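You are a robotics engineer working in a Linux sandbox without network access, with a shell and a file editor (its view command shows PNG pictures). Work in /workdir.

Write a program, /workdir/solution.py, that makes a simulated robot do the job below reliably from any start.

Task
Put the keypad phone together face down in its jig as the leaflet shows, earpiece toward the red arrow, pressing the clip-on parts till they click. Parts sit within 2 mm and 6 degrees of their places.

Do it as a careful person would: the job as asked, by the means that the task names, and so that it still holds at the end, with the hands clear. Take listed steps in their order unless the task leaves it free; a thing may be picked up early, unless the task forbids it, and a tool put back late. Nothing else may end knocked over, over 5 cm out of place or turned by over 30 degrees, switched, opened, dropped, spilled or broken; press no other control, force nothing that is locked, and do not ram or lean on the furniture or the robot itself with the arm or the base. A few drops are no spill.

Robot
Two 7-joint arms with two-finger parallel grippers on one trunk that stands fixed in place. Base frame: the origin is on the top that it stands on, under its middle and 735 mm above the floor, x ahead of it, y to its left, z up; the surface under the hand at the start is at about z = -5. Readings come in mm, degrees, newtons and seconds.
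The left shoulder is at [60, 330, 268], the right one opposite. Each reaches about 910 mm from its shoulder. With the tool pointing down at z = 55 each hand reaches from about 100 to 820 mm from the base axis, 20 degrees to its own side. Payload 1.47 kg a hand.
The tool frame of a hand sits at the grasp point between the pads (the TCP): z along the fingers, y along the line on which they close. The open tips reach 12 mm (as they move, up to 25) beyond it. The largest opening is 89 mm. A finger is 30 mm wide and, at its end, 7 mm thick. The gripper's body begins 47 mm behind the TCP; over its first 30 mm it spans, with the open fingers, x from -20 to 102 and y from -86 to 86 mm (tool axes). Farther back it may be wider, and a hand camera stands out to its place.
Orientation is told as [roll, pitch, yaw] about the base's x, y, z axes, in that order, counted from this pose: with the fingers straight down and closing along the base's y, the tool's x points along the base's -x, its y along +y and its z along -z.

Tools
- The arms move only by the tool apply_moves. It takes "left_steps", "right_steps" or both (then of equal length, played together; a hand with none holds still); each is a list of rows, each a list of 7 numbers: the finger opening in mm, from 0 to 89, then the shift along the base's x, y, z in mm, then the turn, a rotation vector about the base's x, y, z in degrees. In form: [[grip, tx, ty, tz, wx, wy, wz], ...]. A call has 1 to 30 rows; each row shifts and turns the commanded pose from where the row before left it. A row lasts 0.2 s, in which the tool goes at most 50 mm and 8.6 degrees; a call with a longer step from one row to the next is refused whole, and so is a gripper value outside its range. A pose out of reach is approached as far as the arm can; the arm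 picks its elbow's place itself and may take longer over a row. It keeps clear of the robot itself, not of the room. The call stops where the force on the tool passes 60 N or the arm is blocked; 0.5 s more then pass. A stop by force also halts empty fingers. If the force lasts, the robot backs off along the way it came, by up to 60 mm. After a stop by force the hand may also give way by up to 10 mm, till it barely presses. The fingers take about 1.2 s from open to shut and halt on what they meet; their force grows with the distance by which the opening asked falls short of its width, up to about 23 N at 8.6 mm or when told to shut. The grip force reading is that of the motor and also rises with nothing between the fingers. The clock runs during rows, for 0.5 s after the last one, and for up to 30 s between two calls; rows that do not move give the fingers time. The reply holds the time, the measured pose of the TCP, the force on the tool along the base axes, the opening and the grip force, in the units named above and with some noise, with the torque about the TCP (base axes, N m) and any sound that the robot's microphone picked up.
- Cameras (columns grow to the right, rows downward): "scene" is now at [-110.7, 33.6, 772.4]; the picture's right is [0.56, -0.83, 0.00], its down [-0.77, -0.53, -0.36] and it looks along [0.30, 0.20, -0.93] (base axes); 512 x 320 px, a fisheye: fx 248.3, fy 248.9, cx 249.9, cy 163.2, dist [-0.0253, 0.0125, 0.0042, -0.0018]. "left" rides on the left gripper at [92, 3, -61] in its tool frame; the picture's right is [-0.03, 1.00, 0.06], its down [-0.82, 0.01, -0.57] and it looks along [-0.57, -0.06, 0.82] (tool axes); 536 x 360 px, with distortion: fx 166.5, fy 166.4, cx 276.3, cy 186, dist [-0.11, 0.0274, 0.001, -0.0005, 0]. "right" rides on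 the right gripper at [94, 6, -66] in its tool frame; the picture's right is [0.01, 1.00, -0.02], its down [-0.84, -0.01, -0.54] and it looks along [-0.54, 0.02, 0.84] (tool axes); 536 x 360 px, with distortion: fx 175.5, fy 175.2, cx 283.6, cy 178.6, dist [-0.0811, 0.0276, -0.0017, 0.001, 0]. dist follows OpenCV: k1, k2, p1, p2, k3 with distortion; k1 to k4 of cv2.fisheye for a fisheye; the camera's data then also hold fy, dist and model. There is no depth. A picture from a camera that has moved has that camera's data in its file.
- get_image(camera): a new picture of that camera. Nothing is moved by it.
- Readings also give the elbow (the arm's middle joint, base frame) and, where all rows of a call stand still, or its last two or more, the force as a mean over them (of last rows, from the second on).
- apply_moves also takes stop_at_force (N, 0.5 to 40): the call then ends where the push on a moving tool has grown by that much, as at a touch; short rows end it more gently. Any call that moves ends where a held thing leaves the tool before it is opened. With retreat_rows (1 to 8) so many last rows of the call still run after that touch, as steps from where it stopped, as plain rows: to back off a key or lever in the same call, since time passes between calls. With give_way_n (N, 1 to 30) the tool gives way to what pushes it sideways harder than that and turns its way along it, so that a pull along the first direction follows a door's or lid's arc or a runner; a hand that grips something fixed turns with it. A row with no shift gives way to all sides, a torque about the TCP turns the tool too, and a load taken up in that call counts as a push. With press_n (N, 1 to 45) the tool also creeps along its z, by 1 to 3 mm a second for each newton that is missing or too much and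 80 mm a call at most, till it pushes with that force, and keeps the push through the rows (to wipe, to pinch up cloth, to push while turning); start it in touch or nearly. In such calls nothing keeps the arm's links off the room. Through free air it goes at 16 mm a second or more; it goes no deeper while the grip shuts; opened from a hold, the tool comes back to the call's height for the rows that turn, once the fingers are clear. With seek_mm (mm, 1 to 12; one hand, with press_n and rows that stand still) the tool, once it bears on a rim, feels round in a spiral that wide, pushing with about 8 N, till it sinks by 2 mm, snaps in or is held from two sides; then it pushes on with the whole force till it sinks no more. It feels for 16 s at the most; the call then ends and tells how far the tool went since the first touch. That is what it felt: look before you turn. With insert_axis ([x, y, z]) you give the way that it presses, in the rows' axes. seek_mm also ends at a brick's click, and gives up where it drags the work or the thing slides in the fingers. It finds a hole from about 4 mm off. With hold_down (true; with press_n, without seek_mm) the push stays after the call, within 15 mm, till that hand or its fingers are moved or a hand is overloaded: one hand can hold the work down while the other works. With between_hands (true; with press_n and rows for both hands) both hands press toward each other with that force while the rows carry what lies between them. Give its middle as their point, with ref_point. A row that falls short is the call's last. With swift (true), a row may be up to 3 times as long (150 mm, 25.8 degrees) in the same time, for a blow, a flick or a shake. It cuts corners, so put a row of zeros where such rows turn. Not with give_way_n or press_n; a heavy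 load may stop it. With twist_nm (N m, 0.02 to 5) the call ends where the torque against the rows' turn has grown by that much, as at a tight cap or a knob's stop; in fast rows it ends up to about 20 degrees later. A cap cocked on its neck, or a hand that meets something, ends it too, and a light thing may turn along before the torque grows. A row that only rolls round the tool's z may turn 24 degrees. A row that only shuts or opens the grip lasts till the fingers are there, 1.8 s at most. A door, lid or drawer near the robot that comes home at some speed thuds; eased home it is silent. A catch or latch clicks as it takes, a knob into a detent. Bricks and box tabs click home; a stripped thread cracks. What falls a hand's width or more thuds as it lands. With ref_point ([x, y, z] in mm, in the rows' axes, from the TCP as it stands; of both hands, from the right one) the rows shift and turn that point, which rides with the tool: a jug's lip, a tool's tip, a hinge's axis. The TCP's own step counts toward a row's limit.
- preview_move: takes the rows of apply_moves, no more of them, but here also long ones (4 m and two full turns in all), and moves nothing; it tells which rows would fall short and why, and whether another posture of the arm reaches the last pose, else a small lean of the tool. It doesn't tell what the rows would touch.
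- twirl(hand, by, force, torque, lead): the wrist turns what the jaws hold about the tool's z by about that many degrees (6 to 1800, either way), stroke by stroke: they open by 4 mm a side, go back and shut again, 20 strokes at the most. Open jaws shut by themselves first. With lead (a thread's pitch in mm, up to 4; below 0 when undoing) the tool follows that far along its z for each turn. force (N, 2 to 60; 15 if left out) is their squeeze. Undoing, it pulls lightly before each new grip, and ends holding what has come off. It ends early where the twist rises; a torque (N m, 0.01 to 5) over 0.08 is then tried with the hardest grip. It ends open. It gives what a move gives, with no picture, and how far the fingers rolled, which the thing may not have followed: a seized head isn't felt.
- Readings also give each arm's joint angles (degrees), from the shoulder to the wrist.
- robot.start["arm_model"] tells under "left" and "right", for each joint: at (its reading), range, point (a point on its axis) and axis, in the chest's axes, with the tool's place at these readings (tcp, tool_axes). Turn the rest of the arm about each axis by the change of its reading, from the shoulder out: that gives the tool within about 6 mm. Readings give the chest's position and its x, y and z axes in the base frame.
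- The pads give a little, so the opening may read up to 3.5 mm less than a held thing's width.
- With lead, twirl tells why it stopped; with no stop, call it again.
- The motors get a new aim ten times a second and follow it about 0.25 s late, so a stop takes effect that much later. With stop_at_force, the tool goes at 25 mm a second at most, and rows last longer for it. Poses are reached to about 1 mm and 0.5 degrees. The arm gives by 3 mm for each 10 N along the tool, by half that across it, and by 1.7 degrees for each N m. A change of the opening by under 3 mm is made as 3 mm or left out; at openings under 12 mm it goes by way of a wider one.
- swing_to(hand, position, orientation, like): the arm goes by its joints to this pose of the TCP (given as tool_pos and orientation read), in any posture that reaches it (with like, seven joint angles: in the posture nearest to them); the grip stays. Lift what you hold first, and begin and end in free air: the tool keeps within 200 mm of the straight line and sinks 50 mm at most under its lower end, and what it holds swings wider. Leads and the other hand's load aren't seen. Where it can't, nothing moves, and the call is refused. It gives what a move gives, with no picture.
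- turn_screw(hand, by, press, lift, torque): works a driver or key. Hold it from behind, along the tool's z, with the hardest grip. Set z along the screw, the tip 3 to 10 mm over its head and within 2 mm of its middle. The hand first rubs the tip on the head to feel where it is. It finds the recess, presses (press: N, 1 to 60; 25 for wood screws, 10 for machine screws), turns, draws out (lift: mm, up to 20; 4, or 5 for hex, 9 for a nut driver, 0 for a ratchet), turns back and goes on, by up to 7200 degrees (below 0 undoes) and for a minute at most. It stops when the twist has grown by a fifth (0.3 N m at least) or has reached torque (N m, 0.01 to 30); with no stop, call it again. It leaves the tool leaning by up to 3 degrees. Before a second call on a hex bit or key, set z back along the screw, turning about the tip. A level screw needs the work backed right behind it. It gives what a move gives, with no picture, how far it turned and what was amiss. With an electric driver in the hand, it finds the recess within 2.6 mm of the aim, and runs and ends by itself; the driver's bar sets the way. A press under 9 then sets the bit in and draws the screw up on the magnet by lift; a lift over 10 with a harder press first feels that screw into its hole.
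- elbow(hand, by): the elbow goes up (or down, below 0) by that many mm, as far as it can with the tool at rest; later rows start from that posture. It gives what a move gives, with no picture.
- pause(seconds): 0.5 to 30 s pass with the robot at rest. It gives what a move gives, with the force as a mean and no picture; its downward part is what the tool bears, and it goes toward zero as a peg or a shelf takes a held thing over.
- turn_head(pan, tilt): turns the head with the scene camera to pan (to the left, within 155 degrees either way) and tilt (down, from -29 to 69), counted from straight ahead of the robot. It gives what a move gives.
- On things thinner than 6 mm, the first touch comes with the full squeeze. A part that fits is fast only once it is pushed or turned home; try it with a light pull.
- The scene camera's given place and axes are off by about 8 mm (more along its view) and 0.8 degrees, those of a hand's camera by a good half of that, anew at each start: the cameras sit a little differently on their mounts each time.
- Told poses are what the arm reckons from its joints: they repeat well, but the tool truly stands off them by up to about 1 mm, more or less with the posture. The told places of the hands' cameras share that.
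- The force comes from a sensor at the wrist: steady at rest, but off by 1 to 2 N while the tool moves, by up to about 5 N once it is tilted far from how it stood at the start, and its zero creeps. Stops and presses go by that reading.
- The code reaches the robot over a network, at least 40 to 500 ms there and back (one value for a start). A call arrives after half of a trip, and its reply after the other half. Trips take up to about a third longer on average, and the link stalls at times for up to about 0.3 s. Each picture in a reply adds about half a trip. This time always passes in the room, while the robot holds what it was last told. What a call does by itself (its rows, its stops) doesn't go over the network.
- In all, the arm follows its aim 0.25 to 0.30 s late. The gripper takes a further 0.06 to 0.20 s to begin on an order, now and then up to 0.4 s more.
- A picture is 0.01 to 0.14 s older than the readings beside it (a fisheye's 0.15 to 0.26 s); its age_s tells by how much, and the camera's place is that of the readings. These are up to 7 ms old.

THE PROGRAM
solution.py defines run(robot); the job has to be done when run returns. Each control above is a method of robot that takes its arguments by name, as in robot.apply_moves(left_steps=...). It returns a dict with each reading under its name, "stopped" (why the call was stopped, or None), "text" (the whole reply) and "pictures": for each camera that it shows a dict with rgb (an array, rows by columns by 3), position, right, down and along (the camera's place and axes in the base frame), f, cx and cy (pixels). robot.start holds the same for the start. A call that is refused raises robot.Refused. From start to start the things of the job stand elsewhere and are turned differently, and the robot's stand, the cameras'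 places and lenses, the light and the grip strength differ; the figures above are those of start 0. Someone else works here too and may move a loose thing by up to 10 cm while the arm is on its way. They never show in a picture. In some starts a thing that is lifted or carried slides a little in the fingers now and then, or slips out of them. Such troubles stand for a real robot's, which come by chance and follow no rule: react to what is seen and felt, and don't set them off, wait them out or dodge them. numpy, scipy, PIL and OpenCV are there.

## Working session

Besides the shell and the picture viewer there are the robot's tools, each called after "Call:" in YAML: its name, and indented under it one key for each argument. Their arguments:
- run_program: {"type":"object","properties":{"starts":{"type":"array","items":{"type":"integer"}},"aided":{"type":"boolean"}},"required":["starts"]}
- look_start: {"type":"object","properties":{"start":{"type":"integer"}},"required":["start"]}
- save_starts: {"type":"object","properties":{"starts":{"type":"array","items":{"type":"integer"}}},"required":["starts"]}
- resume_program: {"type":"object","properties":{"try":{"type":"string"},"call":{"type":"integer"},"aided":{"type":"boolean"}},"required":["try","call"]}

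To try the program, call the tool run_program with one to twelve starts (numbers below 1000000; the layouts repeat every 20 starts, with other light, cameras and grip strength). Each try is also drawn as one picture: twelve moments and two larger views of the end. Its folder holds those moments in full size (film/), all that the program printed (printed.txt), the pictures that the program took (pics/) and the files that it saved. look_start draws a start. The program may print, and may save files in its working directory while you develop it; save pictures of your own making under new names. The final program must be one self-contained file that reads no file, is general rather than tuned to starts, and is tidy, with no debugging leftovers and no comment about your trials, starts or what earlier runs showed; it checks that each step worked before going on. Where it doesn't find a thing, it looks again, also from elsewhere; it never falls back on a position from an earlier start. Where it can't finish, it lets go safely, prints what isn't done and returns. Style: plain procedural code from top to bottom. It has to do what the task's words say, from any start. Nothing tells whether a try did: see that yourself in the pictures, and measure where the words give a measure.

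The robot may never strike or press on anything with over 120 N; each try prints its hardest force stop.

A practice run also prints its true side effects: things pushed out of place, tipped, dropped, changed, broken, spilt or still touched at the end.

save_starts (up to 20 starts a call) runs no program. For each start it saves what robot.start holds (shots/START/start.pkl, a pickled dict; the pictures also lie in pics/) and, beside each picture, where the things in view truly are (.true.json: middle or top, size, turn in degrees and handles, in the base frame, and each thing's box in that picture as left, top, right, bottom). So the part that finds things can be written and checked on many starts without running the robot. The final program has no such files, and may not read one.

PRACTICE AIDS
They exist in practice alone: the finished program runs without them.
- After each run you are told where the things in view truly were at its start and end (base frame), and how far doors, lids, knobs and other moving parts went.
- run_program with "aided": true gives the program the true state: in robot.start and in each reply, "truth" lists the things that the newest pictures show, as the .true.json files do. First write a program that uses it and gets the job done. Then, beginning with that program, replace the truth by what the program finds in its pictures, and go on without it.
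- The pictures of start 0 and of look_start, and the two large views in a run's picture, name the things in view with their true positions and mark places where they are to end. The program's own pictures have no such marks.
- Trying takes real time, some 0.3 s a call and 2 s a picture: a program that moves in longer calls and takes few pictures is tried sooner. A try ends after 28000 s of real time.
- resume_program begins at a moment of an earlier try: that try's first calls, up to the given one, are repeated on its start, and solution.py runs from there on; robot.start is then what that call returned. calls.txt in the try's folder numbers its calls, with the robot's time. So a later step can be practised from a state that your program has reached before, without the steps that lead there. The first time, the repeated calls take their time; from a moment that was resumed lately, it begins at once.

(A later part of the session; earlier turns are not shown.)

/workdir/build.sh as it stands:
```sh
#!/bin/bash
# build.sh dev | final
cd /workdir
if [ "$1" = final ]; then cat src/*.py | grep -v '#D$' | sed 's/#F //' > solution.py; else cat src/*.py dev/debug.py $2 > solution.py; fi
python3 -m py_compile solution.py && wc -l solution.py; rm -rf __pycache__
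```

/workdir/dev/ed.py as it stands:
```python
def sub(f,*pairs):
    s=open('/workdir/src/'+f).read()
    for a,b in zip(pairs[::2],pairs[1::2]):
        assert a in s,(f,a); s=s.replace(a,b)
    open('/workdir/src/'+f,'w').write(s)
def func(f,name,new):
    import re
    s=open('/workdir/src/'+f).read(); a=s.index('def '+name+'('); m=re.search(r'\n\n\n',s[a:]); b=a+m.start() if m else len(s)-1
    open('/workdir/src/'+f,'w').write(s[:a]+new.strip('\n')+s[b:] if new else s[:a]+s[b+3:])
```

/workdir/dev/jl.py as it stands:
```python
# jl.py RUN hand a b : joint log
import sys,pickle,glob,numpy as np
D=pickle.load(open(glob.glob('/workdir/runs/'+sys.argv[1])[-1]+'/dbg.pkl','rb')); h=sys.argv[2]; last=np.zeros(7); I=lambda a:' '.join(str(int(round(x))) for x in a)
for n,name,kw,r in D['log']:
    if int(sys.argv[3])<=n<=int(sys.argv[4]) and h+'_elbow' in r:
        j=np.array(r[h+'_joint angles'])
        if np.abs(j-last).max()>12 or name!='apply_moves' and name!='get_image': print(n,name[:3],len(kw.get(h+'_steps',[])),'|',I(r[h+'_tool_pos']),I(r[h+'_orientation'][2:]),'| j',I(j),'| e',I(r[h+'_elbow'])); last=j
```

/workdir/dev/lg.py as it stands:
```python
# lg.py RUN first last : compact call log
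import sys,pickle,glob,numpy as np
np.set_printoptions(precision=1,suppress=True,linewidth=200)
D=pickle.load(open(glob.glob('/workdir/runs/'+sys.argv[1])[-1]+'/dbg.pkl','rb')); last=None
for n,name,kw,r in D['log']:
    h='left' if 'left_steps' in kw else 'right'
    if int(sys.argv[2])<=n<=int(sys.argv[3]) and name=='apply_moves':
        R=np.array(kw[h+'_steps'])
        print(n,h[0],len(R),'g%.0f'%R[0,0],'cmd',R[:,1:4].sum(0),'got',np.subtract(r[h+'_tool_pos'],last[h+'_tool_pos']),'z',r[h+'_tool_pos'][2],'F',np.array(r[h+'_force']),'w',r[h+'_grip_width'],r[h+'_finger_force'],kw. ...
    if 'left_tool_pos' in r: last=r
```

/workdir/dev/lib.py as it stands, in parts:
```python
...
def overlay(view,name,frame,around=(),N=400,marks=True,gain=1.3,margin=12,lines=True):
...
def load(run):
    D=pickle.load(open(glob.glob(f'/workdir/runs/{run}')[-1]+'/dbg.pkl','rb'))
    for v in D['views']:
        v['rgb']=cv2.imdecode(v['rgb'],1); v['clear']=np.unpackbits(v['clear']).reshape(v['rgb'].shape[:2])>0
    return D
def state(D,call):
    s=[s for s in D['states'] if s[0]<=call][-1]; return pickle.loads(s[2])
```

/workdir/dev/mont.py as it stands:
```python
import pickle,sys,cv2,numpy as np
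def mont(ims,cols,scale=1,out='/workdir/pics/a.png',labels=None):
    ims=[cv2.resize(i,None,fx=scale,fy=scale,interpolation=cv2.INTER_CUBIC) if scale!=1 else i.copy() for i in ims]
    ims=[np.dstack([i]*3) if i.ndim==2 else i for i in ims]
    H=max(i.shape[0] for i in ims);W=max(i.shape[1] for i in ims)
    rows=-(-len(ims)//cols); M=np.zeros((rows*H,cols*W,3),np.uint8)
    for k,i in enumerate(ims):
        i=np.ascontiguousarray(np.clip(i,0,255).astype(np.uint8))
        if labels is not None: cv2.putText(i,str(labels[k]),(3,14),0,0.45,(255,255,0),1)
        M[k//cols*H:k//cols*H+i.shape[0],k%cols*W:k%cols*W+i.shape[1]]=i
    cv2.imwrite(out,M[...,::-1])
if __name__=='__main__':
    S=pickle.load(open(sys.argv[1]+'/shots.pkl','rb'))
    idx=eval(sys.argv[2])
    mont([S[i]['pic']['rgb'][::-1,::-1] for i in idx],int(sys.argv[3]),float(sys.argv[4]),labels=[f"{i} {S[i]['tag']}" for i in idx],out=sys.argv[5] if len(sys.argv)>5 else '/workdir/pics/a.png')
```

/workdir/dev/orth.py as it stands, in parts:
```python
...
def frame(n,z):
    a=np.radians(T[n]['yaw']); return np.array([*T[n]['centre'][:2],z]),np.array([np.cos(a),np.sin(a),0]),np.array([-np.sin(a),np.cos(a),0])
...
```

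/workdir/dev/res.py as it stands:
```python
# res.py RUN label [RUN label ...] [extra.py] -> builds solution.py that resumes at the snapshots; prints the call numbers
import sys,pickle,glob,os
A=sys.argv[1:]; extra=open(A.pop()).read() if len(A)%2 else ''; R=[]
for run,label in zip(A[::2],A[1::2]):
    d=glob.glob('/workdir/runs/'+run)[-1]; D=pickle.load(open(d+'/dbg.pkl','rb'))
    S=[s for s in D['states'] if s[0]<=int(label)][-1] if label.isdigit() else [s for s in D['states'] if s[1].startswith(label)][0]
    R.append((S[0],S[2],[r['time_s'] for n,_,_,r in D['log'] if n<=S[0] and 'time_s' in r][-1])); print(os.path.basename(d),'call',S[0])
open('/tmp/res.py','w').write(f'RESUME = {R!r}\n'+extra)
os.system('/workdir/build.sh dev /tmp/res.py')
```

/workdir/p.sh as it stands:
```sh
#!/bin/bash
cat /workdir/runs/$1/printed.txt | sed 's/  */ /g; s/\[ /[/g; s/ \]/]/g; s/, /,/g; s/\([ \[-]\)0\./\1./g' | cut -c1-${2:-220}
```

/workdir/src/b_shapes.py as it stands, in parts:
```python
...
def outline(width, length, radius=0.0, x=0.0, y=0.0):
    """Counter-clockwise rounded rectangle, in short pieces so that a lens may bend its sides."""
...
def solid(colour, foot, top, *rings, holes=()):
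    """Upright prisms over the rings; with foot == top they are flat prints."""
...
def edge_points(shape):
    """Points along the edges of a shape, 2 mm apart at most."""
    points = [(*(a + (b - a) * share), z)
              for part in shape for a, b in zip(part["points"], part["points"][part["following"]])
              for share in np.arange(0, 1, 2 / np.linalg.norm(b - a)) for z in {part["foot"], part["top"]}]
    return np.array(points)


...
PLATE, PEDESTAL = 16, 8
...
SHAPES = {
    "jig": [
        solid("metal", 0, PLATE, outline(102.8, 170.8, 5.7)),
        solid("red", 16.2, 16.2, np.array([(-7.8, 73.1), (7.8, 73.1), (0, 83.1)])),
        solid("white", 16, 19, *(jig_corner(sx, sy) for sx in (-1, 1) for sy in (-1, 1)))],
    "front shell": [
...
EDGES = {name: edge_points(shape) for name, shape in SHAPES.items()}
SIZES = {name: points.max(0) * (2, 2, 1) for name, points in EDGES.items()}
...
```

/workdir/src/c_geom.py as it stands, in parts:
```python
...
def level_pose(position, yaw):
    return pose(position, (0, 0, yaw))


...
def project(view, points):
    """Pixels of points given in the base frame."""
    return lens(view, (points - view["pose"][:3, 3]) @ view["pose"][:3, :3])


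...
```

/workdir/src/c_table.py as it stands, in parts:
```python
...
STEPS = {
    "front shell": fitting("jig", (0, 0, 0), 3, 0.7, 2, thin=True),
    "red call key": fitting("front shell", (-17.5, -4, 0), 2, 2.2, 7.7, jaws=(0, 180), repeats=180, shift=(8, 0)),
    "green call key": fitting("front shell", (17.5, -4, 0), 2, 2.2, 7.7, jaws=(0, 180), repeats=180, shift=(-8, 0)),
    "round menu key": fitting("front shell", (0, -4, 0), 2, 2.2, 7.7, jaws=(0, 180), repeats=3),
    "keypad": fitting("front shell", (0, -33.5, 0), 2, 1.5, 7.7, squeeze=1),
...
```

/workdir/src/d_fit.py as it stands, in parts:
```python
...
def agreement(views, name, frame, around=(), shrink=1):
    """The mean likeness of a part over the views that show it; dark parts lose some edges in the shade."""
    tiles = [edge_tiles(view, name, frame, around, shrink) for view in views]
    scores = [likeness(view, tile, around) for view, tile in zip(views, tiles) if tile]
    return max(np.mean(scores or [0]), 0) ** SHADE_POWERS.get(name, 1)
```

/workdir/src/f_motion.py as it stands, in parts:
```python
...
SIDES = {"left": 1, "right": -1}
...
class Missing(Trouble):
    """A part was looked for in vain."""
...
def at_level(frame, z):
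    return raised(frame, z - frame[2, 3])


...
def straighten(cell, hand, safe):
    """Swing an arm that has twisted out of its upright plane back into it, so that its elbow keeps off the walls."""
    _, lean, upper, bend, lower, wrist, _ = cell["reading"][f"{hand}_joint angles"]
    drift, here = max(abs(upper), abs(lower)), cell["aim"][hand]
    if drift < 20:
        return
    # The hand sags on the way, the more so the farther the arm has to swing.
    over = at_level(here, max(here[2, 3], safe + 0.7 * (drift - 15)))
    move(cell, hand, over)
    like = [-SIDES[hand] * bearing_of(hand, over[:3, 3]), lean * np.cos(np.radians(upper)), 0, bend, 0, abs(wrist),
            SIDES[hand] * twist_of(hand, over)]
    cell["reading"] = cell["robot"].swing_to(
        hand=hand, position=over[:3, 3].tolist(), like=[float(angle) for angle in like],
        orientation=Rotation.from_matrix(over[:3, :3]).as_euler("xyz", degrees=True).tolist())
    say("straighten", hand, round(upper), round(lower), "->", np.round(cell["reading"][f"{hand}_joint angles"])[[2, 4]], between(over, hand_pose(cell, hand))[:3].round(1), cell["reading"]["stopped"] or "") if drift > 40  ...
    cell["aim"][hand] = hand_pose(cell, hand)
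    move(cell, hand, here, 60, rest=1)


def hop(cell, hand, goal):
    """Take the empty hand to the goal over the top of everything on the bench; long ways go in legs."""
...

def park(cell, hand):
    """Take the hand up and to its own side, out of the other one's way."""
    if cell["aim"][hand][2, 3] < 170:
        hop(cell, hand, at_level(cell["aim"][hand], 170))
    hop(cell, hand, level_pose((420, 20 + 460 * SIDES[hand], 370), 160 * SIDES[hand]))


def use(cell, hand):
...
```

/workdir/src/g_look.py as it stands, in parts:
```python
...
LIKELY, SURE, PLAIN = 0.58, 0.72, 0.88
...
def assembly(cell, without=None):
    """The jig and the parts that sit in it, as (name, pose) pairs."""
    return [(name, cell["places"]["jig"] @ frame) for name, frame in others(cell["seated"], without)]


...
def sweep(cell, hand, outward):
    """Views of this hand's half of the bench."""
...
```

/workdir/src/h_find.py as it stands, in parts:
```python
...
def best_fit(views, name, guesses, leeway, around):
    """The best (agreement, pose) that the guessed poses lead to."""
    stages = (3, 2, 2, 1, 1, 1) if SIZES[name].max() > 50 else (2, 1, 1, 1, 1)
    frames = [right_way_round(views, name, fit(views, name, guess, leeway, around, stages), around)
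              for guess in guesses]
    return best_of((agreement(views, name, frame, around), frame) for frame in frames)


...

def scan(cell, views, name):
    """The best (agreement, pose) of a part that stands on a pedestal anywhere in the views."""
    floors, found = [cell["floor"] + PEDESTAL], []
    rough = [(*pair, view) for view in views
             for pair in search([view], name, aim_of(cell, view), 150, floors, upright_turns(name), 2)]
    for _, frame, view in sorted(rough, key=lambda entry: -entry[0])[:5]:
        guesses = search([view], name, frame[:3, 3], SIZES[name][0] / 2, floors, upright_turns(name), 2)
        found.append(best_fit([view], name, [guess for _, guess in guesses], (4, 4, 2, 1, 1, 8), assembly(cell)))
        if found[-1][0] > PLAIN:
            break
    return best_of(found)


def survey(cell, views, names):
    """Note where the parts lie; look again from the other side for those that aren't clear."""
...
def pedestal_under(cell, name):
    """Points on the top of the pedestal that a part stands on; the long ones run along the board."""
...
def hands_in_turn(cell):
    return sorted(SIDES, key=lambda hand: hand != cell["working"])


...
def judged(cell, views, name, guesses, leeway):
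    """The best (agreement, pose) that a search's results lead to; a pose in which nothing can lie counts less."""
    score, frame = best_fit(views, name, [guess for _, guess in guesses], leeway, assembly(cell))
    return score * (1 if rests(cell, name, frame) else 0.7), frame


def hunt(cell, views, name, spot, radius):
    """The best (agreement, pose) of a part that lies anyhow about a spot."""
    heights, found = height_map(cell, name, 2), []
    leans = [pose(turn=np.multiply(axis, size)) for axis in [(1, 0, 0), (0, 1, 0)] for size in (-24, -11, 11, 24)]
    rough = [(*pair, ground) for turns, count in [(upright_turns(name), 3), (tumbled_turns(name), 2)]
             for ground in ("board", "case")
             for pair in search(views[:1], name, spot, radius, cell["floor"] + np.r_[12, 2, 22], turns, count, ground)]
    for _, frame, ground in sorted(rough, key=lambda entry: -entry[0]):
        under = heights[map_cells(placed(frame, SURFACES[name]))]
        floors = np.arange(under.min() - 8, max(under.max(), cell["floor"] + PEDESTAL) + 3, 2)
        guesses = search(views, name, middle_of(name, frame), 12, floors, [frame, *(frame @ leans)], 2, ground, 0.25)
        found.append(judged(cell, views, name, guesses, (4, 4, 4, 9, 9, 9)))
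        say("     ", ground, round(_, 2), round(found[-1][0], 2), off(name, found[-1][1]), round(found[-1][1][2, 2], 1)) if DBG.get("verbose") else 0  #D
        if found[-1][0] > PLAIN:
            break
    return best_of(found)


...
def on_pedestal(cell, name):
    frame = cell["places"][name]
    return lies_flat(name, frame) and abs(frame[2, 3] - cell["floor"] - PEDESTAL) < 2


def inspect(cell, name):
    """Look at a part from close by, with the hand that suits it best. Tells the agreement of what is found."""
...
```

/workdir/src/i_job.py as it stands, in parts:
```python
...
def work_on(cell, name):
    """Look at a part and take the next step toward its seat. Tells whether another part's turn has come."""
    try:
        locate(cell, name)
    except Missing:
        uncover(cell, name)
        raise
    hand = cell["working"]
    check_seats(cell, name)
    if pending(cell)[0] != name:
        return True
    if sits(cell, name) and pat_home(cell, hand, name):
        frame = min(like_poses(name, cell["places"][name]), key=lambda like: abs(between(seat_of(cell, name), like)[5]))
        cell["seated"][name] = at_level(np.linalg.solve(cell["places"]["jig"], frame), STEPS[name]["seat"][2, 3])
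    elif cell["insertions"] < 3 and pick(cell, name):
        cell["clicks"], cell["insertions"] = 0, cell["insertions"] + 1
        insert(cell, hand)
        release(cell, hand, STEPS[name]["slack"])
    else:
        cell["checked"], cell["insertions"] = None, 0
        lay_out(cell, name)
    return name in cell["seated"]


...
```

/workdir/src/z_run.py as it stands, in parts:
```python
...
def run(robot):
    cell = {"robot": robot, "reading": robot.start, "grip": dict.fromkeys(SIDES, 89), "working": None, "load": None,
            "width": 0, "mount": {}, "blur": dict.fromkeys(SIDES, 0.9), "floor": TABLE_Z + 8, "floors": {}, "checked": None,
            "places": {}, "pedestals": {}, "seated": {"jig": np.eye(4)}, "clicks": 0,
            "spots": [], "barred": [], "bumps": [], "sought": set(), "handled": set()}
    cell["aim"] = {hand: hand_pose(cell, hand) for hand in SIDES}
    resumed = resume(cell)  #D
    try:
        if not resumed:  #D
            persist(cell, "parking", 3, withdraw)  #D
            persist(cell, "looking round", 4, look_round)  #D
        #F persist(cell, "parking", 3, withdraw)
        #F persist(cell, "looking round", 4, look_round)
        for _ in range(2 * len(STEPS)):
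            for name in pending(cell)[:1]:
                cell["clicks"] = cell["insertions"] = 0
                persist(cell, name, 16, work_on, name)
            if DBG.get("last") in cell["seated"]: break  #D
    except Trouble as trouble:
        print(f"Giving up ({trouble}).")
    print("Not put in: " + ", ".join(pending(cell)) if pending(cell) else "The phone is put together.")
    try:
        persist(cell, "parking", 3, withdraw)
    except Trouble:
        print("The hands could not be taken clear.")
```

```bash
cd /workdir && python3 dev/lg.py 042_start71 536 560 200; python3 dev/jl.py 042_start71 right 540 560; python3 dev/lg.py 042_start71 716 730 200
```

```text
537 r 5 g89 cmd [   2.8 -105.     0. ] got [   2.6 -105.8    0.1] z 124.4 F [ 0.4  0.  -0.1] w 88.8 0.0  
539 r 5 g89 cmd [   2.8 -105.     0. ] got [   2.8 -105.2    0.3] z 124.7 F [ 0.1 -0.1  0.1] w 88.8 0.2  
541 r 7 g89 cmd [-26.5 181.  -30.8] got [-26.4 182.1 -30.6] z 94.1 F [ 0.3 -0.2  0. ] w 88.8 0.0  
542 r 7 g89 cmd [-19.  129.3 -22. ] got [-18.6 129.  -21.8] z 72.3 F [ 0.1 -0.5  0.3] w 88.8 0.1  
543 r 1 g89 cmd [0. 0. 0.] got [ 0.  -0.2  0. ] z 72.3 F [ 0.2 -0.4  0.1] w 88.8 0.1  
545 r 2 g89 cmd [-0.2  0.6 -0.2] got [0.4 1.2 0.1] z 72.5 F [ 0.3 -0.1  0.1] w 88.8 0.0  
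547 r 3 g89 cmd [27.3  0.6  0. ] got [26.7  0.2 -0.2] z 72.3 F [ 0.1 -0.4  0.1] w 88.8 0.0  
549 r 5 g89 cmd [-94.5 161.4  -7.4] got [-94.8 161.7  -7.6] z 64.7 F [ 0.2 -0.5 -0.1] w 88.8 0.1  
550 r 5 g89 cmd [-56.7  96.9  -4.4] got [-56.6  97.3  -4.3] z 60.4 F [ 0.2 -0.3  0. ] w 88.8 0.0  
551 r 1 g89 cmd [0.  0.  7.4] got [-0.4 -0.4  7.5] z 67.9 F [ 0.3 -0.2 -0.1] w 88.8 0.1  
553 r 5 g89 cmd [  77.6 -162.6    2.8] got [  77.8 -162.7    2.9] z 70.8 F [0.5 0.1 0.2] w 88.8 0.1  
554 r 1 g89 cmd [0. 0. 0.] got [ 0.3  0.1 -0.4] z 70.4 F [ 0.3 -0.3  0.1] w 88.8 0.1  
556 r 2 g89 cmd [ 0.  -0.  -0.3] got [-0.1  0.  -0.2] z 70.7 F [ 0.1 -0.3 -0.1] w 88.8 0.1  
557 r 5 g89 cmd [ 46.6 -97.5   1.7] got [ 46.6 -97.7   1.6] z 72.3 F [ 0.2 -0.2  0. ] w 88.8 0.0  
559 r 3 g89 cmd [27.3  0.7  0. ] got [27.6  0.9 -0.2] z 72.1 F [ 0.2 -0.3  0. ] w 88.8 0.0  
541 app 7 | 324 -145 94 -141 | j 23 -15 13 157 6 38 -8 | e 30 -330 564
542 app 7 | 306 -16 72 -179 | j 25 3 27 143 -2 34 52 | e 105 -283 558
544 swi 0 | 306 -17 72 -179 | j 43 2 9 143 -1 34 51 | e 102 -280 558
549 app 5 | 238 146 65 -174 | j 56 21 14 119 -8 40 69 | e 136 -196 522
550 app 5 | 182 244 60 -172 | j 56 37 26 99 -20 49 82 | e 159 -140 475
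553 app 5 | 259 80 71 -176 | j 34 14 30 131 -11 37 68 | e 138 -245 542
555 swi 0 | 259 80 71 -176 | j 62 12 2 131 0 37 60 | e 110 -230 544
557 app 5 | 306 -18 72 -178 | j 55 2 -3 143 0 34 50 | e 99 -279 559
717 r 5 g89 cmd [-94.7 162.1  -7.5] got [-95.  162.5  -7.7] z 64.1 F [ 0.3  0.1 -0.3] w 88.8 0.1  
718 r 5 g89 cmd [-56.8  97.3  -4.5] got [-56.7  96.8  -5.1] z 59.0 F [ 0.2 -0.3 -0.1] w 88.8 0.0  
719 r 1 g89 cmd [0.  0.  8.8] got [-0.2 -0.4  9.4] z 68.4 F [ 0.3 -0.2  0.1] w 88.8 0.1  
721 r 5 g89 cmd [  0.    0.  101.2] got [ 0.3  0.6 36.9] z 105.3 F [ 0.1 -0.2 -0.2] w 88.8 0.1  
722 r 3 g89 cmd [  0.2  -0.2 -36.5] got [  0.7  -1.1 -37.6] z 67.7 F [ 0.2 -0.4  0. ] w 88.8 0.1  
723 r 5 g89 cmd [  0.    0.  102.3] got [-0.4  0.5 36.5] z 104.2 F [ 0.3 -0.3 -0.2] w 88.8 0.0  
724 r 3 g89 cmd [  0.4  -0.5 -36.5] got [  0.3  -0.4 -36.8] z 67.4 F [ 0.1 -0.2  0. ] w 88.8 0.0  
725 r 5 g89 cmd [  0.    0.  102.6] got [ 0.6  0.1 37.2] z 104.6 F [ 0.1 -0.1 -0.1] w 88.8 0.0  
726 r 3 g89 cmd [ -0.6  -0.1 -37.2] got [ -1.7  -0.7 -37.6] z 67.0 F [ 0.1 -0.3  0. ] w 88.8 0.2  
```

```bash
cd /workdir && cat dev/sv.py dev/lib.py; cat dev/debug.py
```

```text
# sv.py RUN idx,idx,.. [cols] [margin] : raw + overlay of the scene's last thing
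exec(open('/workdir/dev/lib.py').read())
D=load(sys.argv[1]); ims=[]; m=int(sys.argv[4]) if len(sys.argv)>4 else 25
for i in eval('['+sys.argv[2]+']'):
    v=D['views'][i]; S=v.get('scene') or D['views'][i+1]['scene']
    ims+=[overlay(v,*S[-1],S[:-1],N=int(os.environ.get("N",300)),lines=l,gain=float(os.environ.get("G",1.5)),margin=m,marks=False) for l in (0,1)]
mont(ims,int(sys.argv[3]) if len(sys.argv)>3 else 4)
import sys,glob,pickle,time,json,os
os.environ.setdefault('OMP_NUM_THREADS','1'); os.environ.setdefault('OPENBLAS_NUM_THREADS','1')
sys.path.insert(0,'/workdir/dev')
for _f in sorted(glob.glob('/workdir/src/*.py')): exec(compile(open(_f).read(),_f,'exec'))
from mont import mont
import geo
cv2.setNumThreads(1)
np.set_printoptions(precision=2,suppress=True,linewidth=170)
TN={'jig':'phone jig','circuit board':'green circuit board','battery':'small battery','back cover':'orange back cover'}
def true_pose(T,n):
    t=T[TN.get(n,n)]; return level_pose([*t['centre'][:2],t['foot_top_z'][0]],t['yaw'])
def mkview(p,blur=0.7):
    v={k:p[k] for k in('rgb','f','fy','cx','cy','dist','model')}; P=np.eye(4); P[:3,:3]=geo.camR(p); P[:3,3]=p['position']
    v['pose']=P; v['blur']=blur; v['clear']=np.ones(p['rgb'].shape[:2],bool); return v
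def overlay(view,name,frame,around=(),N=400,marks=True,gain=1.3,margin=12,lines=True):
    px=project(view,placed(frame,EDGES[name]))
    px=np.clip(px,0,[536,360]); lo=px.min(0)-margin; hi=px.max(0)+margin; k=N/(hi-lo).max(); lo=(lo+hi)/2-N/k/2
    im=cv2.warpAffine(view['rgb'],np.array([[k,0,-k*lo[0]],[0,k,-k*lo[1]]]),(N,N),flags=cv2.INTER_CUBIC)
    cl=cv2.warpAffine(view['clear'].astype(np.uint8),np.array([[k,0,-k*lo[0]],[0,k,-k*lo[1]]]),(N,N))
    im=np.clip(im*gain,0,255).astype(np.uint8); im[cl==0]=im[cl==0]*0.8+np.array([0,0,50])
    if lines:
        lab=draw([*around,(name,frame)],lambda p:(project(view,p)-lo)*k,view['pose'][:3,3],np.array([N,N]))
        e=(lab!=np.roll(lab,1,0))|(lab!=np.roll(lab,1,1)); o=cv2.dilate((lab>=OWN).astype(np.uint8),np.ones((3,3)))>0
        im[e&o]=im[e&o]*0.4+np.array([0,150,150]); im[e&~o]=im[e&~o]*0.6+np.array([90,0,90])
    m=edge_marks(view,name,frame,around) if marks and lines else None
    if m:
        a=project(view,placed(frame,m['points']))
        for p,q,w in zip(a,m['pixels'],m['weights']):
            s=np.linalg.norm(w[1])
            if s>2: cv2.line(im,tuple(((p-lo)*k).astype(int)),tuple(((p-lo)*k+(q-p)*25).astype(int)),(255,0,0) if s>5 else (255,255,0),1)
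    return np.ascontiguousarray(im[::-1,::-1])
exec(compile(open('/workdir/dev/debug.py').read(),'debug','exec'))
def load(run):
    D=pickle.load(open(glob.glob(f'/workdir/runs/{run}')[-1]+'/dbg.pkl','rb'))
    for v in D['views']:
        v['rgb']=cv2.imdecode(v['rgb'],1); v['clear']=np.unpackbits(v['clear']).reshape(v['rgb'].shape[:2])>0
    return D
def state(D,call):
    s=[s for s in D['states'] if s[0]<=call][-1]; return pickle.loads(s[2])


import pickle, time, traceback, os
np.set_printoptions(precision=2, suppress=True, linewidth=200)
DBG = {"views": [], "tag": "", "truth": {}, "log": [], "n": 0, "states": []}
TN = {'jig': 'phone jig', 'circuit board': 'green circuit board', 'battery': 'small battery', 'back cover': 'orange back cover'}
def say(*a): print(f"[{DBG['n']} v{len(DBG['views'])-1}]", *a, flush=True)
def tag(t): DBG["tag"] = t
def keep(view):
    v = dict(view, tag=DBG["tag"], truth=dict(DBG["truth"]), call=DBG["n"]); v["rgb"] = cv2.imencode(".png", v["rgb"])[1]; v["clear"] = np.packbits(v["clear"])
    DBG["views"].append(v)
def truth(name):
    t = DBG["truth"].get(TN.get(name, name))
    return t and (t["centre"], t["yaw"], t["tilt"], t["foot_top_z"])
def off(name, frame):
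    t = truth(name)
    if not t: return np.r_[middle_of(name, frame), yaw_of(frame), tilt_of(frame)].round(1)
    return np.r_[middle_of(name, frame) - t[0], wrapped(yaw_of(frame) - t[1]), tilt_of(frame), t[2]].round(1)
def snapshot(cell, label):
    DBG["states"].append((DBG["n"], label, pickle.dumps({k: v for k, v in cell.items() if k not in ("robot", "reading")})))
class Spy:
    def __init__(s, robot): s.r = robot; s.start = robot.start; s.Refused = robot.Refused; s.note("start", {}, robot.start)
    def note(s, name, kw, r):
        for t in r.get("truth") or []: DBG["truth"][t["name"]] = t
        DBG["log"].append((DBG["n"], name, kw, {k: v for k, v in r.items() if k not in ("pictures", "truth", "arm_model")}))
        for l in r["text"].split("\n"):
            if "heard" in l or "click" in l or "thud" in l: say("SOUND", l[:150])
        return r
    def __getattr__(s, name):
        def call(**kw):
            DBG["n"] += 1
            return s.note(name, kw, getattr(s.r, name)(**kw))
        return call
_run = run
def run(robot):
    t = time.time()
    try: _run(Spy(robot))
    except Exception: print("\n".join(l for l in traceback.format_exc().split("\n") if not set(l) <= set(" ~^"))[-700:])
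    pickle.dump(DBG, open("dbg.pkl", "wb"))
    print(" " * 3000 + f"real {time.time()-t:.0f} cpu {time.process_time():.0f} views {len(DBG['views'])}")
RESUME = None
def resume(cell):
    if RESUME: R = min(RESUME, key=lambda r: abs(r[2] - cell["reading"]["time_s"])); cell.update(pickle.loads(R[1])); DBG["n"] = R[0]
    return bool(RESUME)
```

```bash
cd /workdir && cat > /tmp/a.py <<'EOF'
exec(open('/workdir/dev/lib.py').read())
D=load('042_start71'); cell=state(D,556)
F=cell['places']['camera']; print(F[:3,3], np.linalg.solve(cell['bench'],F)[:3,3], cell['floor'])
ims=[]
for i in range(17,23):
    v=D['views'][i]; print(i,v['hand'],v['pose'][:3,3],agreement([v],'camera',F), project(v,F[None,:3,3]))
    if agreement([v],'camera',F)>0.5:
        ims+=[overlay(v,'camera',F,[],N=300,lines=l,gain=1.5,margin=m,marks=False) for l,m in ((0,25),(1,25),(1,150))]
for i in (14,16):
    v=D['views'][i]; S=v['scene']
    ims+=[overlay(v,*S[-1],S[:-1],N=300,lines=l,gain=1.5,margin=m,marks=False) for l,m in ((0,25),(1,25),(1,150))]
mont(ims,3)
EOF
python3 /tmp/a.py; grep -o '"name": "keypad phone parts board".\{0,300\}' shots/0/pics/*scene.true.json | head -2; python3 - <<'EOF'
import json,glob
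for s in (0,1,2):
    for f in glob.glob(f'/workdir/shots/{s}/pics/*scene*.true.json'):
        for t in json.load(open(f)):
            if 'board' in t['name'] and 'parts' in t['name']: print(t)
EOF
```

```text
[247.91 252.88   7.28] [-271.85  -77.89    7.23] 0.32520494369730635
17 left [346.    -7.27 190.38] 0.838632 [[306.27 255.89]]
18 left [343.19  97.73 190.78] 0.87932473 [[320.76 210.85]]
19 left [340.4  202.63 190.48] 0.36983594 [[342.02 140.68]]
20 right [346.17 -32.18 185.08] 0.0 [[  83.07 -482.82]]
21 right [ 348.87 -137.88  185.28] 0.0 [[ 119.42 -491.06]]
22 right [ 351.77 -243.07  185.28] 0.0 [[ 143.55 -495.38]]
"name": "keypad phone parts board", "centre": [319.0, 25.0, 7.0], "size": [700.0, 300.0, 23.0], "yaw": -97.0, "tilt": 0, "foot_top_z": [-5.0, 18.0], "box": [221, 71, 406, 251]}]}Traceback (most recent call last):
  File "<stdin>", line 5, in <module>
TypeError: string indices must be integers, not 'str'
```

View /workdir/pics/a.png

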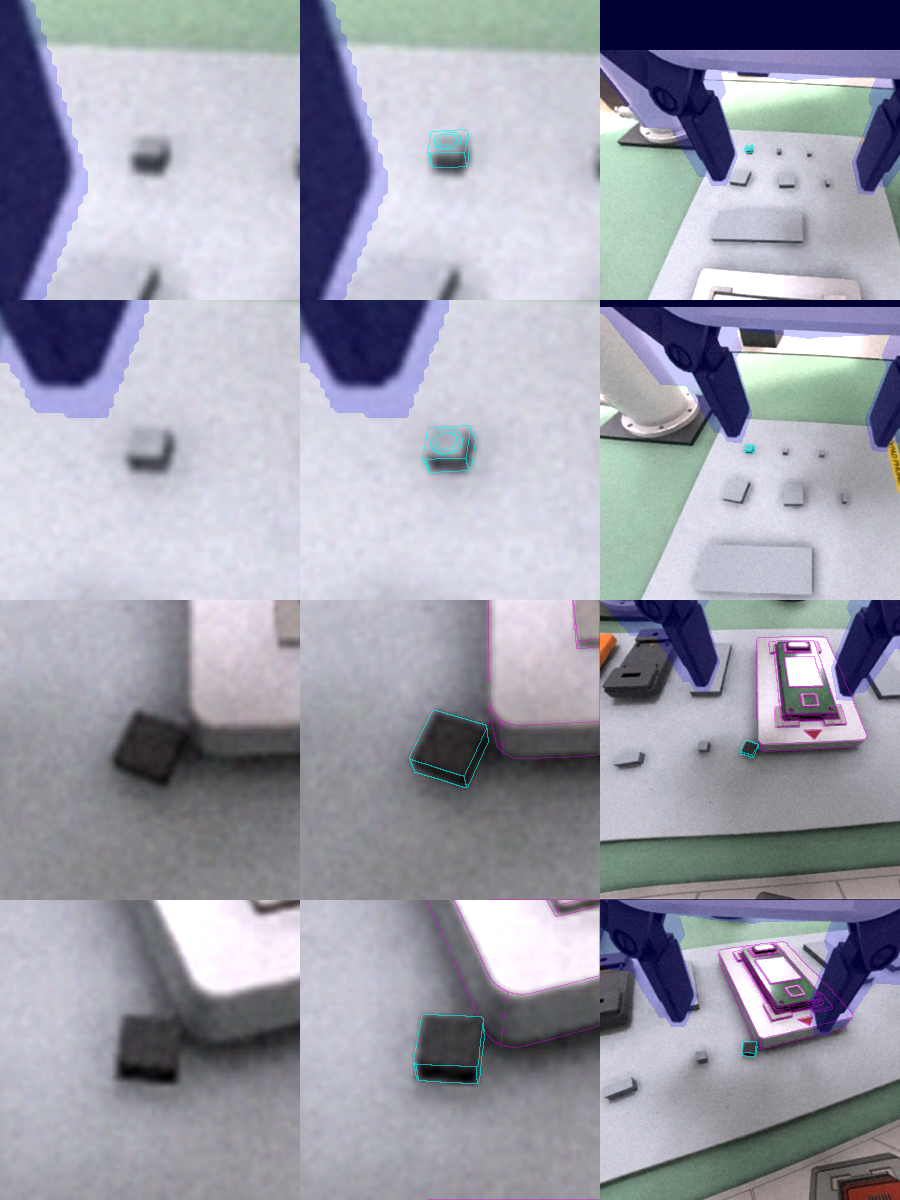

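```bash
cd /workdir && cat > /tmp/e.py <<'EOF'
exec(open('/workdir/dev/ed.py').read())
sub('f_motion.py', '''    cell["reading"] = cell["robot"].swing_to(
        hand=hand, position=over[:3, 3].tolist(), like=[float(angle) for angle in like],
        orientation=Rotation.from_matrix(over[:3, :3]).as_euler("xyz", degrees=True).tolist())
''', '''    try:
        cell["reading"] = cell["robot"].swing_to(
            hand=hand, position=over[:3, 3].tolist(), like=[float(angle) for angle in like],
            orientation=Rotation.from_matrix(over[:3, :3]).as_euler("xyz", degrees=True).tolist())
    except cell["robot"].Refused:
        print(f"The {hand} arm has no room to straighten here.")
''')
func('f_motion.py','park','''def park(cell, hand):
    """Take the hand up and to its own side, out of the other one's way; across the trunk it has no room to rise."""
    here = cell["aim"][hand]
    if here[2, 3] < 170:
        hop(cell, hand, level_pose((320, 0, 170), 180) if SIDES[hand] * here[1, 3] < -100 else at_level(here, 170))
    hop(cell, hand, level_pose((420, 20 + 460 * SIDES[hand], 370), 160 * SIDES[hand]))
''')
sub('h_find.py', '''def scan(cell, views, name):
''', '''def discounted(cell, score, frame):
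    """A sighting counts less at an empty pedestal, and where a close look has shown nothing."""
    return score * 0.7 ** sum(np.linalg.norm(frame[:2, 3] - spot) < 8 for spot in cell["decoys"]), frame


def scan(cell, views, name):
''', '''        found.append(best_fit([view], name, [guess for _, guess in guesses], (4, 4, 2, 1, 1, 8), assembly(cell)))
''', '''        best = best_fit([view], name, [guess for _, guess in guesses], (4, 4, 2, 1, 1, 8), assembly(cell))
        found.append(discounted(cell, *best))
''', '''        found.append(judged(cell, views, name, guesses, (4, 4, 4, 9, 9, 9)))
''', '''        found.append(discounted(cell, *judged(cell, views, name, guesses, (4, 4, 4, 9, 9, 9))))
''')
func('h_find.py','locate','''def seek(cell, name, earlier):
    """Look all over the bench for a sighting of a part that beats an earlier agreement. Tells the best one."""
    place, score = cell["places"].get(name), 0
    cell["sought"].add(name)
    try:
        survey(cell, [view for hand in hands_in_turn(cell) for view in sweep(cell, hand, True)], [name])
        score = inspect(cell, name)
    finally:
        if score < LIKELY and name in cell["places"]:
            cell["decoys"].append(cell["places"][name][:2, 3])
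        if earlier > max(score, LIKELY):
            cell["places"][name] = place
    return inspect(cell, name) if earlier > max(score, LIKELY) else score


def locate(cell, name):
    """Find exactly how a part lies, and make sure of it where that is in doubt."""
    score = inspect(cell, name)
    # Any dark edge looks a little like a small part on its side.
    if score < LIKELY or (score < PLAIN and cell["places"][name][2, 2] < 0.8 and name not in cell["sought"]):
        score = seek(cell, name, score)
    if score < LIKELY:
        raise Missing(f"the {name} is nowhere to be seen")
    if name not in cell["handled"] and on_pedestal(cell, name):
        cell["pedestals"][name] = pedestal_under(cell, name)
''')
sub('i_job.py', '''STEPS[name]["seat"][2, 3])
    elif cell''', '''STEPS[name]["seat"][2, 3])
        cell["decoys"].append(cell["pedestals"][name].mean(0)[:2])
    elif cell''')
sub('z_run.py', '"bumps": [], ', '"bumps": [], "decoys": [], ')
EOF
python3 /tmp/e.py && python3 dev/res.py 042_start71 505
```

```text
1719 solution.py
042_start71 call 503
```

```bash
cd /workdir && cat > /tmp/e.py <<'EOF'
exec(open('/workdir/dev/ed.py').read())
sub('h_find.py', 'if score < LIKELY and name in cell["places"]:', 'if score < LIKELY and cell["places"].get(name) is not place:')
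EOF
python3 /tmp/e.py && python3 dev/res.py 042_start71 505; head -5 runs/042_start71/calls.txt | cut -c1-150; wc -l runs/042_start71/calls.txt
```

```text
1719 solution.py
042_start71 call 503
1 3.1 s apply_moves
2 4.0 s apply_moves
3 5.6 s swing_to
4 6.8 s apply_moves
5 9.7 s apply_moves
711 runs/042_start71/calls.txt
```

Call:
resume_program:
  try: "042_start71"
  call: 503
  aided: true

```text
start 71: the program ran to its end; ended at 1348 s after 345 calls; force stops 0; side effects: none; picture: runs/043_start71/film.png
truly, at the start (base frame, mm): front shell middle [308.0, 104.0, 14.0], turned 101.0 degrees; display middle [259.0, 186.0, 12.0], turned -75.0 degrees; keypad middle [322.0, 187.0, 12.0], turned -83.0 degrees; round menu key middle [245.0, 256.0, 12.0], turned -88.0 degrees; green call key middle [300.0, 258.0, 12.0], turned -88.0 degrees; red call key middle [355.0, 259.0, 12.0], turned -88.0 degrees; earpiece middle [385.0, 189.0, 11.0], turned 77.0 degrees; green circuit board middle [298.0, -129.0, 10.0], turned -92.0 degrees; camera middle [416.0, -122.0, 11.0], turned -113.0 degrees; ringer speaker middle [427.0, -191.0, 11.0], turned -83.0 degrees; rear frame middle [289.0, -216.0, 15.0], turned 91.0 degrees; small battery middle [427.0, -274.0, 11.0], turned -11.0 degrees; orange back cover middle [297.0, -308.0, 12.0], turned 96.0 degrees; keypad phone leaflet middle [606.0, -8.0, 115.0], turned -88.0 degrees; phone jig middle [333.0, -16.0, 10.0], turned -88.0 degrees; keypad phone parts board middle [338.0, -16.0, 4.0], turned -88.0 degrees
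truly, at the end (base frame, mm): front shell middle [333.0, -16.0, 22.0], turned -88.0 degrees; rear frame middle [333.0, -16.0, 27.0], turned -88.0 degrees; orange back cover middle [333.0, -16.0, 33.0], turned -88.0 degrees
                                                                                                                                                                                                                                                                                                                                                                                                                                                                                                                                                                                                                                                                                                                                                                                                                                                                                                                                                                                                                                                                                                                                                                                                                                                                                                                                                                                                                                                                                                                                                                                                                                                                                                                                                                                                                                                                                                                                                                                                                                                                                                                                                                                                                                                           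                                                                                                                                                                                                                                                                                                                real 987 cpu 65 views 58
```

```bash
cd /workdir && ./p.sh 043_start71 150 | sed -n '1,/== rear/p' | head -70; tail -3 runs/043_start71/printed.txt | cut -c1-100
```

```text
[503 v-1] == camera
[503 v-1] set down camera [-100. 100.] pitch 0 cost 18
camera: stopped in row 8 (left hand): the held thing left the tool; the commanded pose is now the measured one
[512 v1] check left jig .85 [-1.1 -.5 -.2 -.3]
[516 v3] near .0 [-20.8 18.8 28.9 -143.6 8.6 90.]
[516 v3] locate camera left .78 [-73.3 84.9 -4.3 86.7 67.7 90.] foot .62 .4 jig .65 [-.3 -.6 -.2 -.]
[522 v5] near .64 [-73.7 84.6 -4.9 164.6 72. 90.]
[522 v5] locate camera left .64 [-73.7 84.6 -4.9 164.6 72. 90.] foot .18 .3 
[528 v7] near .7 [-73.5 86.2 -4.7 161.5 74.4 90.]
[528 v7] locate camera left .7 [-73.5 86.2 -4.7 161.5 74.4 90.] foot .57 .3 
[547 v13] survey camera .87 [-178.5 248.4 4.8 -76.9 .2 90.],
[555 v15] check right jig .86 [1.3 1.3 .1 .2]
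[562 v17] near .42 [-179. 252.5 2.8 -178.7 5.6 90.]
[562 v17] locate camera right .82 [-183.3 194.7 -3.6 178.5 56.2 90.] foot .4 .6 
[568 v19] near .35 [-172.1 193. -3.8 155.8 56.6 90.]
[568 v19] locate camera right .74 [-181.9 251.9 -2.7 -77.9 18.7 90.] foot .04 
[574 v21] near .35 [-180.5 251.6 .4 -169.1 14.5 90.]
[574 v21] locate camera right .85 [-184.5 193.5 -5.8 -89.7 56.4 90.] foot -1.82 .6 
[580 v23] near .34 [-173. 193. -5.9 153.3 54.9 90.]
[580 v23] locate camera right .77 [-180.8 251.4 -1. -92.2 12.1 90.] foot 1.7 
[586 v25] near .62 [-72.3 83.7 -4.2 154.5 76.9 90.]
[586 v25] locate camera right .62 [-72.3 83.7 -4.2 154.5 76.9 90.] foot .76 .2 
[595 v27] near .7 [-72. 85.2 -3.9 153. 78.5 90.]
[595 v27] locate camera right .72 [-4.3 6.5 7.1 -86.5 84.7 90.] foot 13.06 -.1 
[601 v29] near .71 [-3.5 .5 4.1 148.2 86.3 90.]
[601 v29] locate camera right .71 [-3.5 .5 4.1 148.2 86.3 90.] foot 9.97 -.1 
[607 v31] near .71 [-4.1 .8 5.3 44. 86.4 90.]
[607 v31] locate camera right .71 [-4.1 .8 5.3 44. 86.4 90.] foot 10.73 .1 
[607 v31] lay out camera right cost 72 width 12 depth 12.9 tilt 11
[621 v31] grip right 12.5 [.1 -.2 .] .0
[621 v31] set down camera [-107. -125.] pitch 264 cost 22
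[635 v33] check right jig .85 [-. .1 .2 -.]
[641 v35] near .83 [-. -.5 -.4 -90.9 89.9 90.]
[641 v35] locate camera right .96 [.2 . -.2 -.8 88.3 90.] foot 5.42 -.0 
[641 v35] lay out camera right cost 10 width 12 depth 11.0 tilt 0
[650 v35] grip right 12.0 [.2 .4 -.4] .0
[650 v35] set down camera [-166. -125.] pitch 92 cost 14
[662 v35] straighten right 68 86 -> [37. -39.] [-.5 .1 .4] 
[666 v35] straighten right 51 -5 -> [14. 1.] [-.1 .3 .7] 
[671 v37] check right jig .87 [-.1 . -.2 .]
[681 v39] locate camera right .96 [.9 -1.2 1. -88.6 7.2 .] foot .61 
[687 v39] grip right 12.0 [.3 .3 -.1] 1.0
[691 v40] sight jig .89 [.1 -.3 -.5 -.] held [-. -.1 . . -. -.] [.86 .86] [.1 -.9 -.2 -90.5 .3 1.]
[693 v40] SOUND heard: snap
[693 v40] dab [. .] [-.8 -.1 .9 .1] 1.5
[701 v42] locate camera right .9 [.9 -1.2 .8 -90.5 5.5 .] foot 26.75 jig .85 [.2 .4 .1 .]
[701 v42] sits? [.12 .41 -. -. . .07]
[704 v42] pat [-.7 .6 .6]
[705 v42] == rear frame
The phone is put together.
[840 v57] == parking
                                                                                                    
```

```bash
cd /workdir && cat > /tmp/a.py <<'EOF'
exec(open('/workdir/dev/lib.py').read())
for n in STEPS:
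    s=np.maximum(0.6*SIZES[n],SIZES[n]-14); SHAPES[n+' ped']=[solid('board',0,PEDESTAL,outline(s[0],s[1]))]; EDGES[n+' ped']=edge_points(SHAPES[n+' ped']); SIZES[n+' ped']=np.r_[s[:2],8]
def peds(cell):
    out=[]
    for n,P in cell['pedestals'].items():
        if n in cell['seated'] or n=='camera':
            d=P[1]-P[0]; out.append((n+' ped',level_pose((*P.mean(0)[:2],cell['floor']),np.degrees(np.arctan2(d[1],d[0]))-90)))
    return out
ims=[]
for run,idx in (('043_start71',(3,7,17,19,21,27,31,35)),('042_start71',(14,16))):
    D=load(run); cell=state(D,505)
    for i in idx:
        v=D['views'][i]; S=v['scene']; vs=D['views'][i-1:i+1]
        print(run,i,round(agreement(vs,*S[-1],S[:-1]),2),round(agreement(vs,*S[-1],S[:-1]+peds(cell)),2))
        if i in (3,17,19,21,27,31): ims+=[overlay(v,*S[-1],S[:-1]+peds(cell),N=250,lines=l,gain=1.5,margin=40,marks=False) for l in (0,1)]
mont(ims,4)
EOF
python3 /tmp/a.py; sed -n '/^def draw/,$p' src/c_geom.py
```

```text
043_start71 3 0.78 0.3
043_start71 7 0.76 0.0
043_start71 17 0.82 0.75
043_start71 19 0.74 0.0
043_start71 21 0.85 0.75
043_start71 27 0.92 0.92
043_start71 31 0.67 0.67
043_start71 35 0.96 0.96
042_start71 14 0.86 0.86
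042_start71 16 0.8 0.8
def draw(things, to_pixels, eye, size):
    """Face labels of (name, pose) things seen from the eye.

    A label is 3 * paint, + 1 or 2 on side walls, + OWN on the last thing; it is HIDDEN where others cover
    that thing. Walls are cut into slices, and slices and lids are painted from the lowest up.
    """
    layers = []
    for index, (name, frame) in enumerate(things):
        sight = placed(np.linalg.inv(frame), eye)
        level = middle_of(name, frame)[2] + abs(SIZES[name][2] / 2 - sight[2])
        for part in SHAPES[name]:
            label = 3 * part["paint"] + OWN * (index == len(things) - 1)
            cuts = np.linspace(part["foot"], part["top"], 1 + int(np.ceil((part["top"] - part["foot"]) / 2.5)))
            ring, following = part["points"], part["following"]
            pixels = to_pixels(placed(frame, np.stack([at_height(ring, z) for z in cuts])))
            pixels = np.round(pixels * 16).astype(np.int32)
            side, line = ring[following] - ring, sight[:2] - ring
            facing = side[:, 1] * line[:, 0] > side[:, 0] * line[:, 1]
            across = np.abs(side[:, 0]) > np.abs(side[:, 1])
            for lower, upper, z in zip(pixels, pixels[1:], (cuts[1:] + cuts[:-1]) / 2):
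                walls = np.stack([upper, upper[following], lower[following], lower], 1)
                layers.append((level - abs(z - sight[2]), walls[facing & across], label + 1))
                layers.append((level - abs(z - sight[2]), walls[facing & ~across], label + 2))
            if not part["foot"] <= sight[2] <= part["top"]:
                end = -1 if sight[2] > part["top"] else 0
                if end or len(cuts) > 1:
                    layers.append((level - abs(cuts[end] - sight[2]), np.split(pixels[end], part["breaks"]), label))
    labels, own = np.zeros((2, *size[::-1]), np.uint8)
    for _, polygons, label in sorted(layers, key=lambda layer: layer[0]):
        if len(polygons):
            cv2.fillPoly(labels, polygons, label, shift=4)
            if label >= OWN and len(things) > 1:
                cv2.fillPoly(own, polygons, OWN, shift=4)
    labels[labels < own] = HIDDEN
    return labels
```

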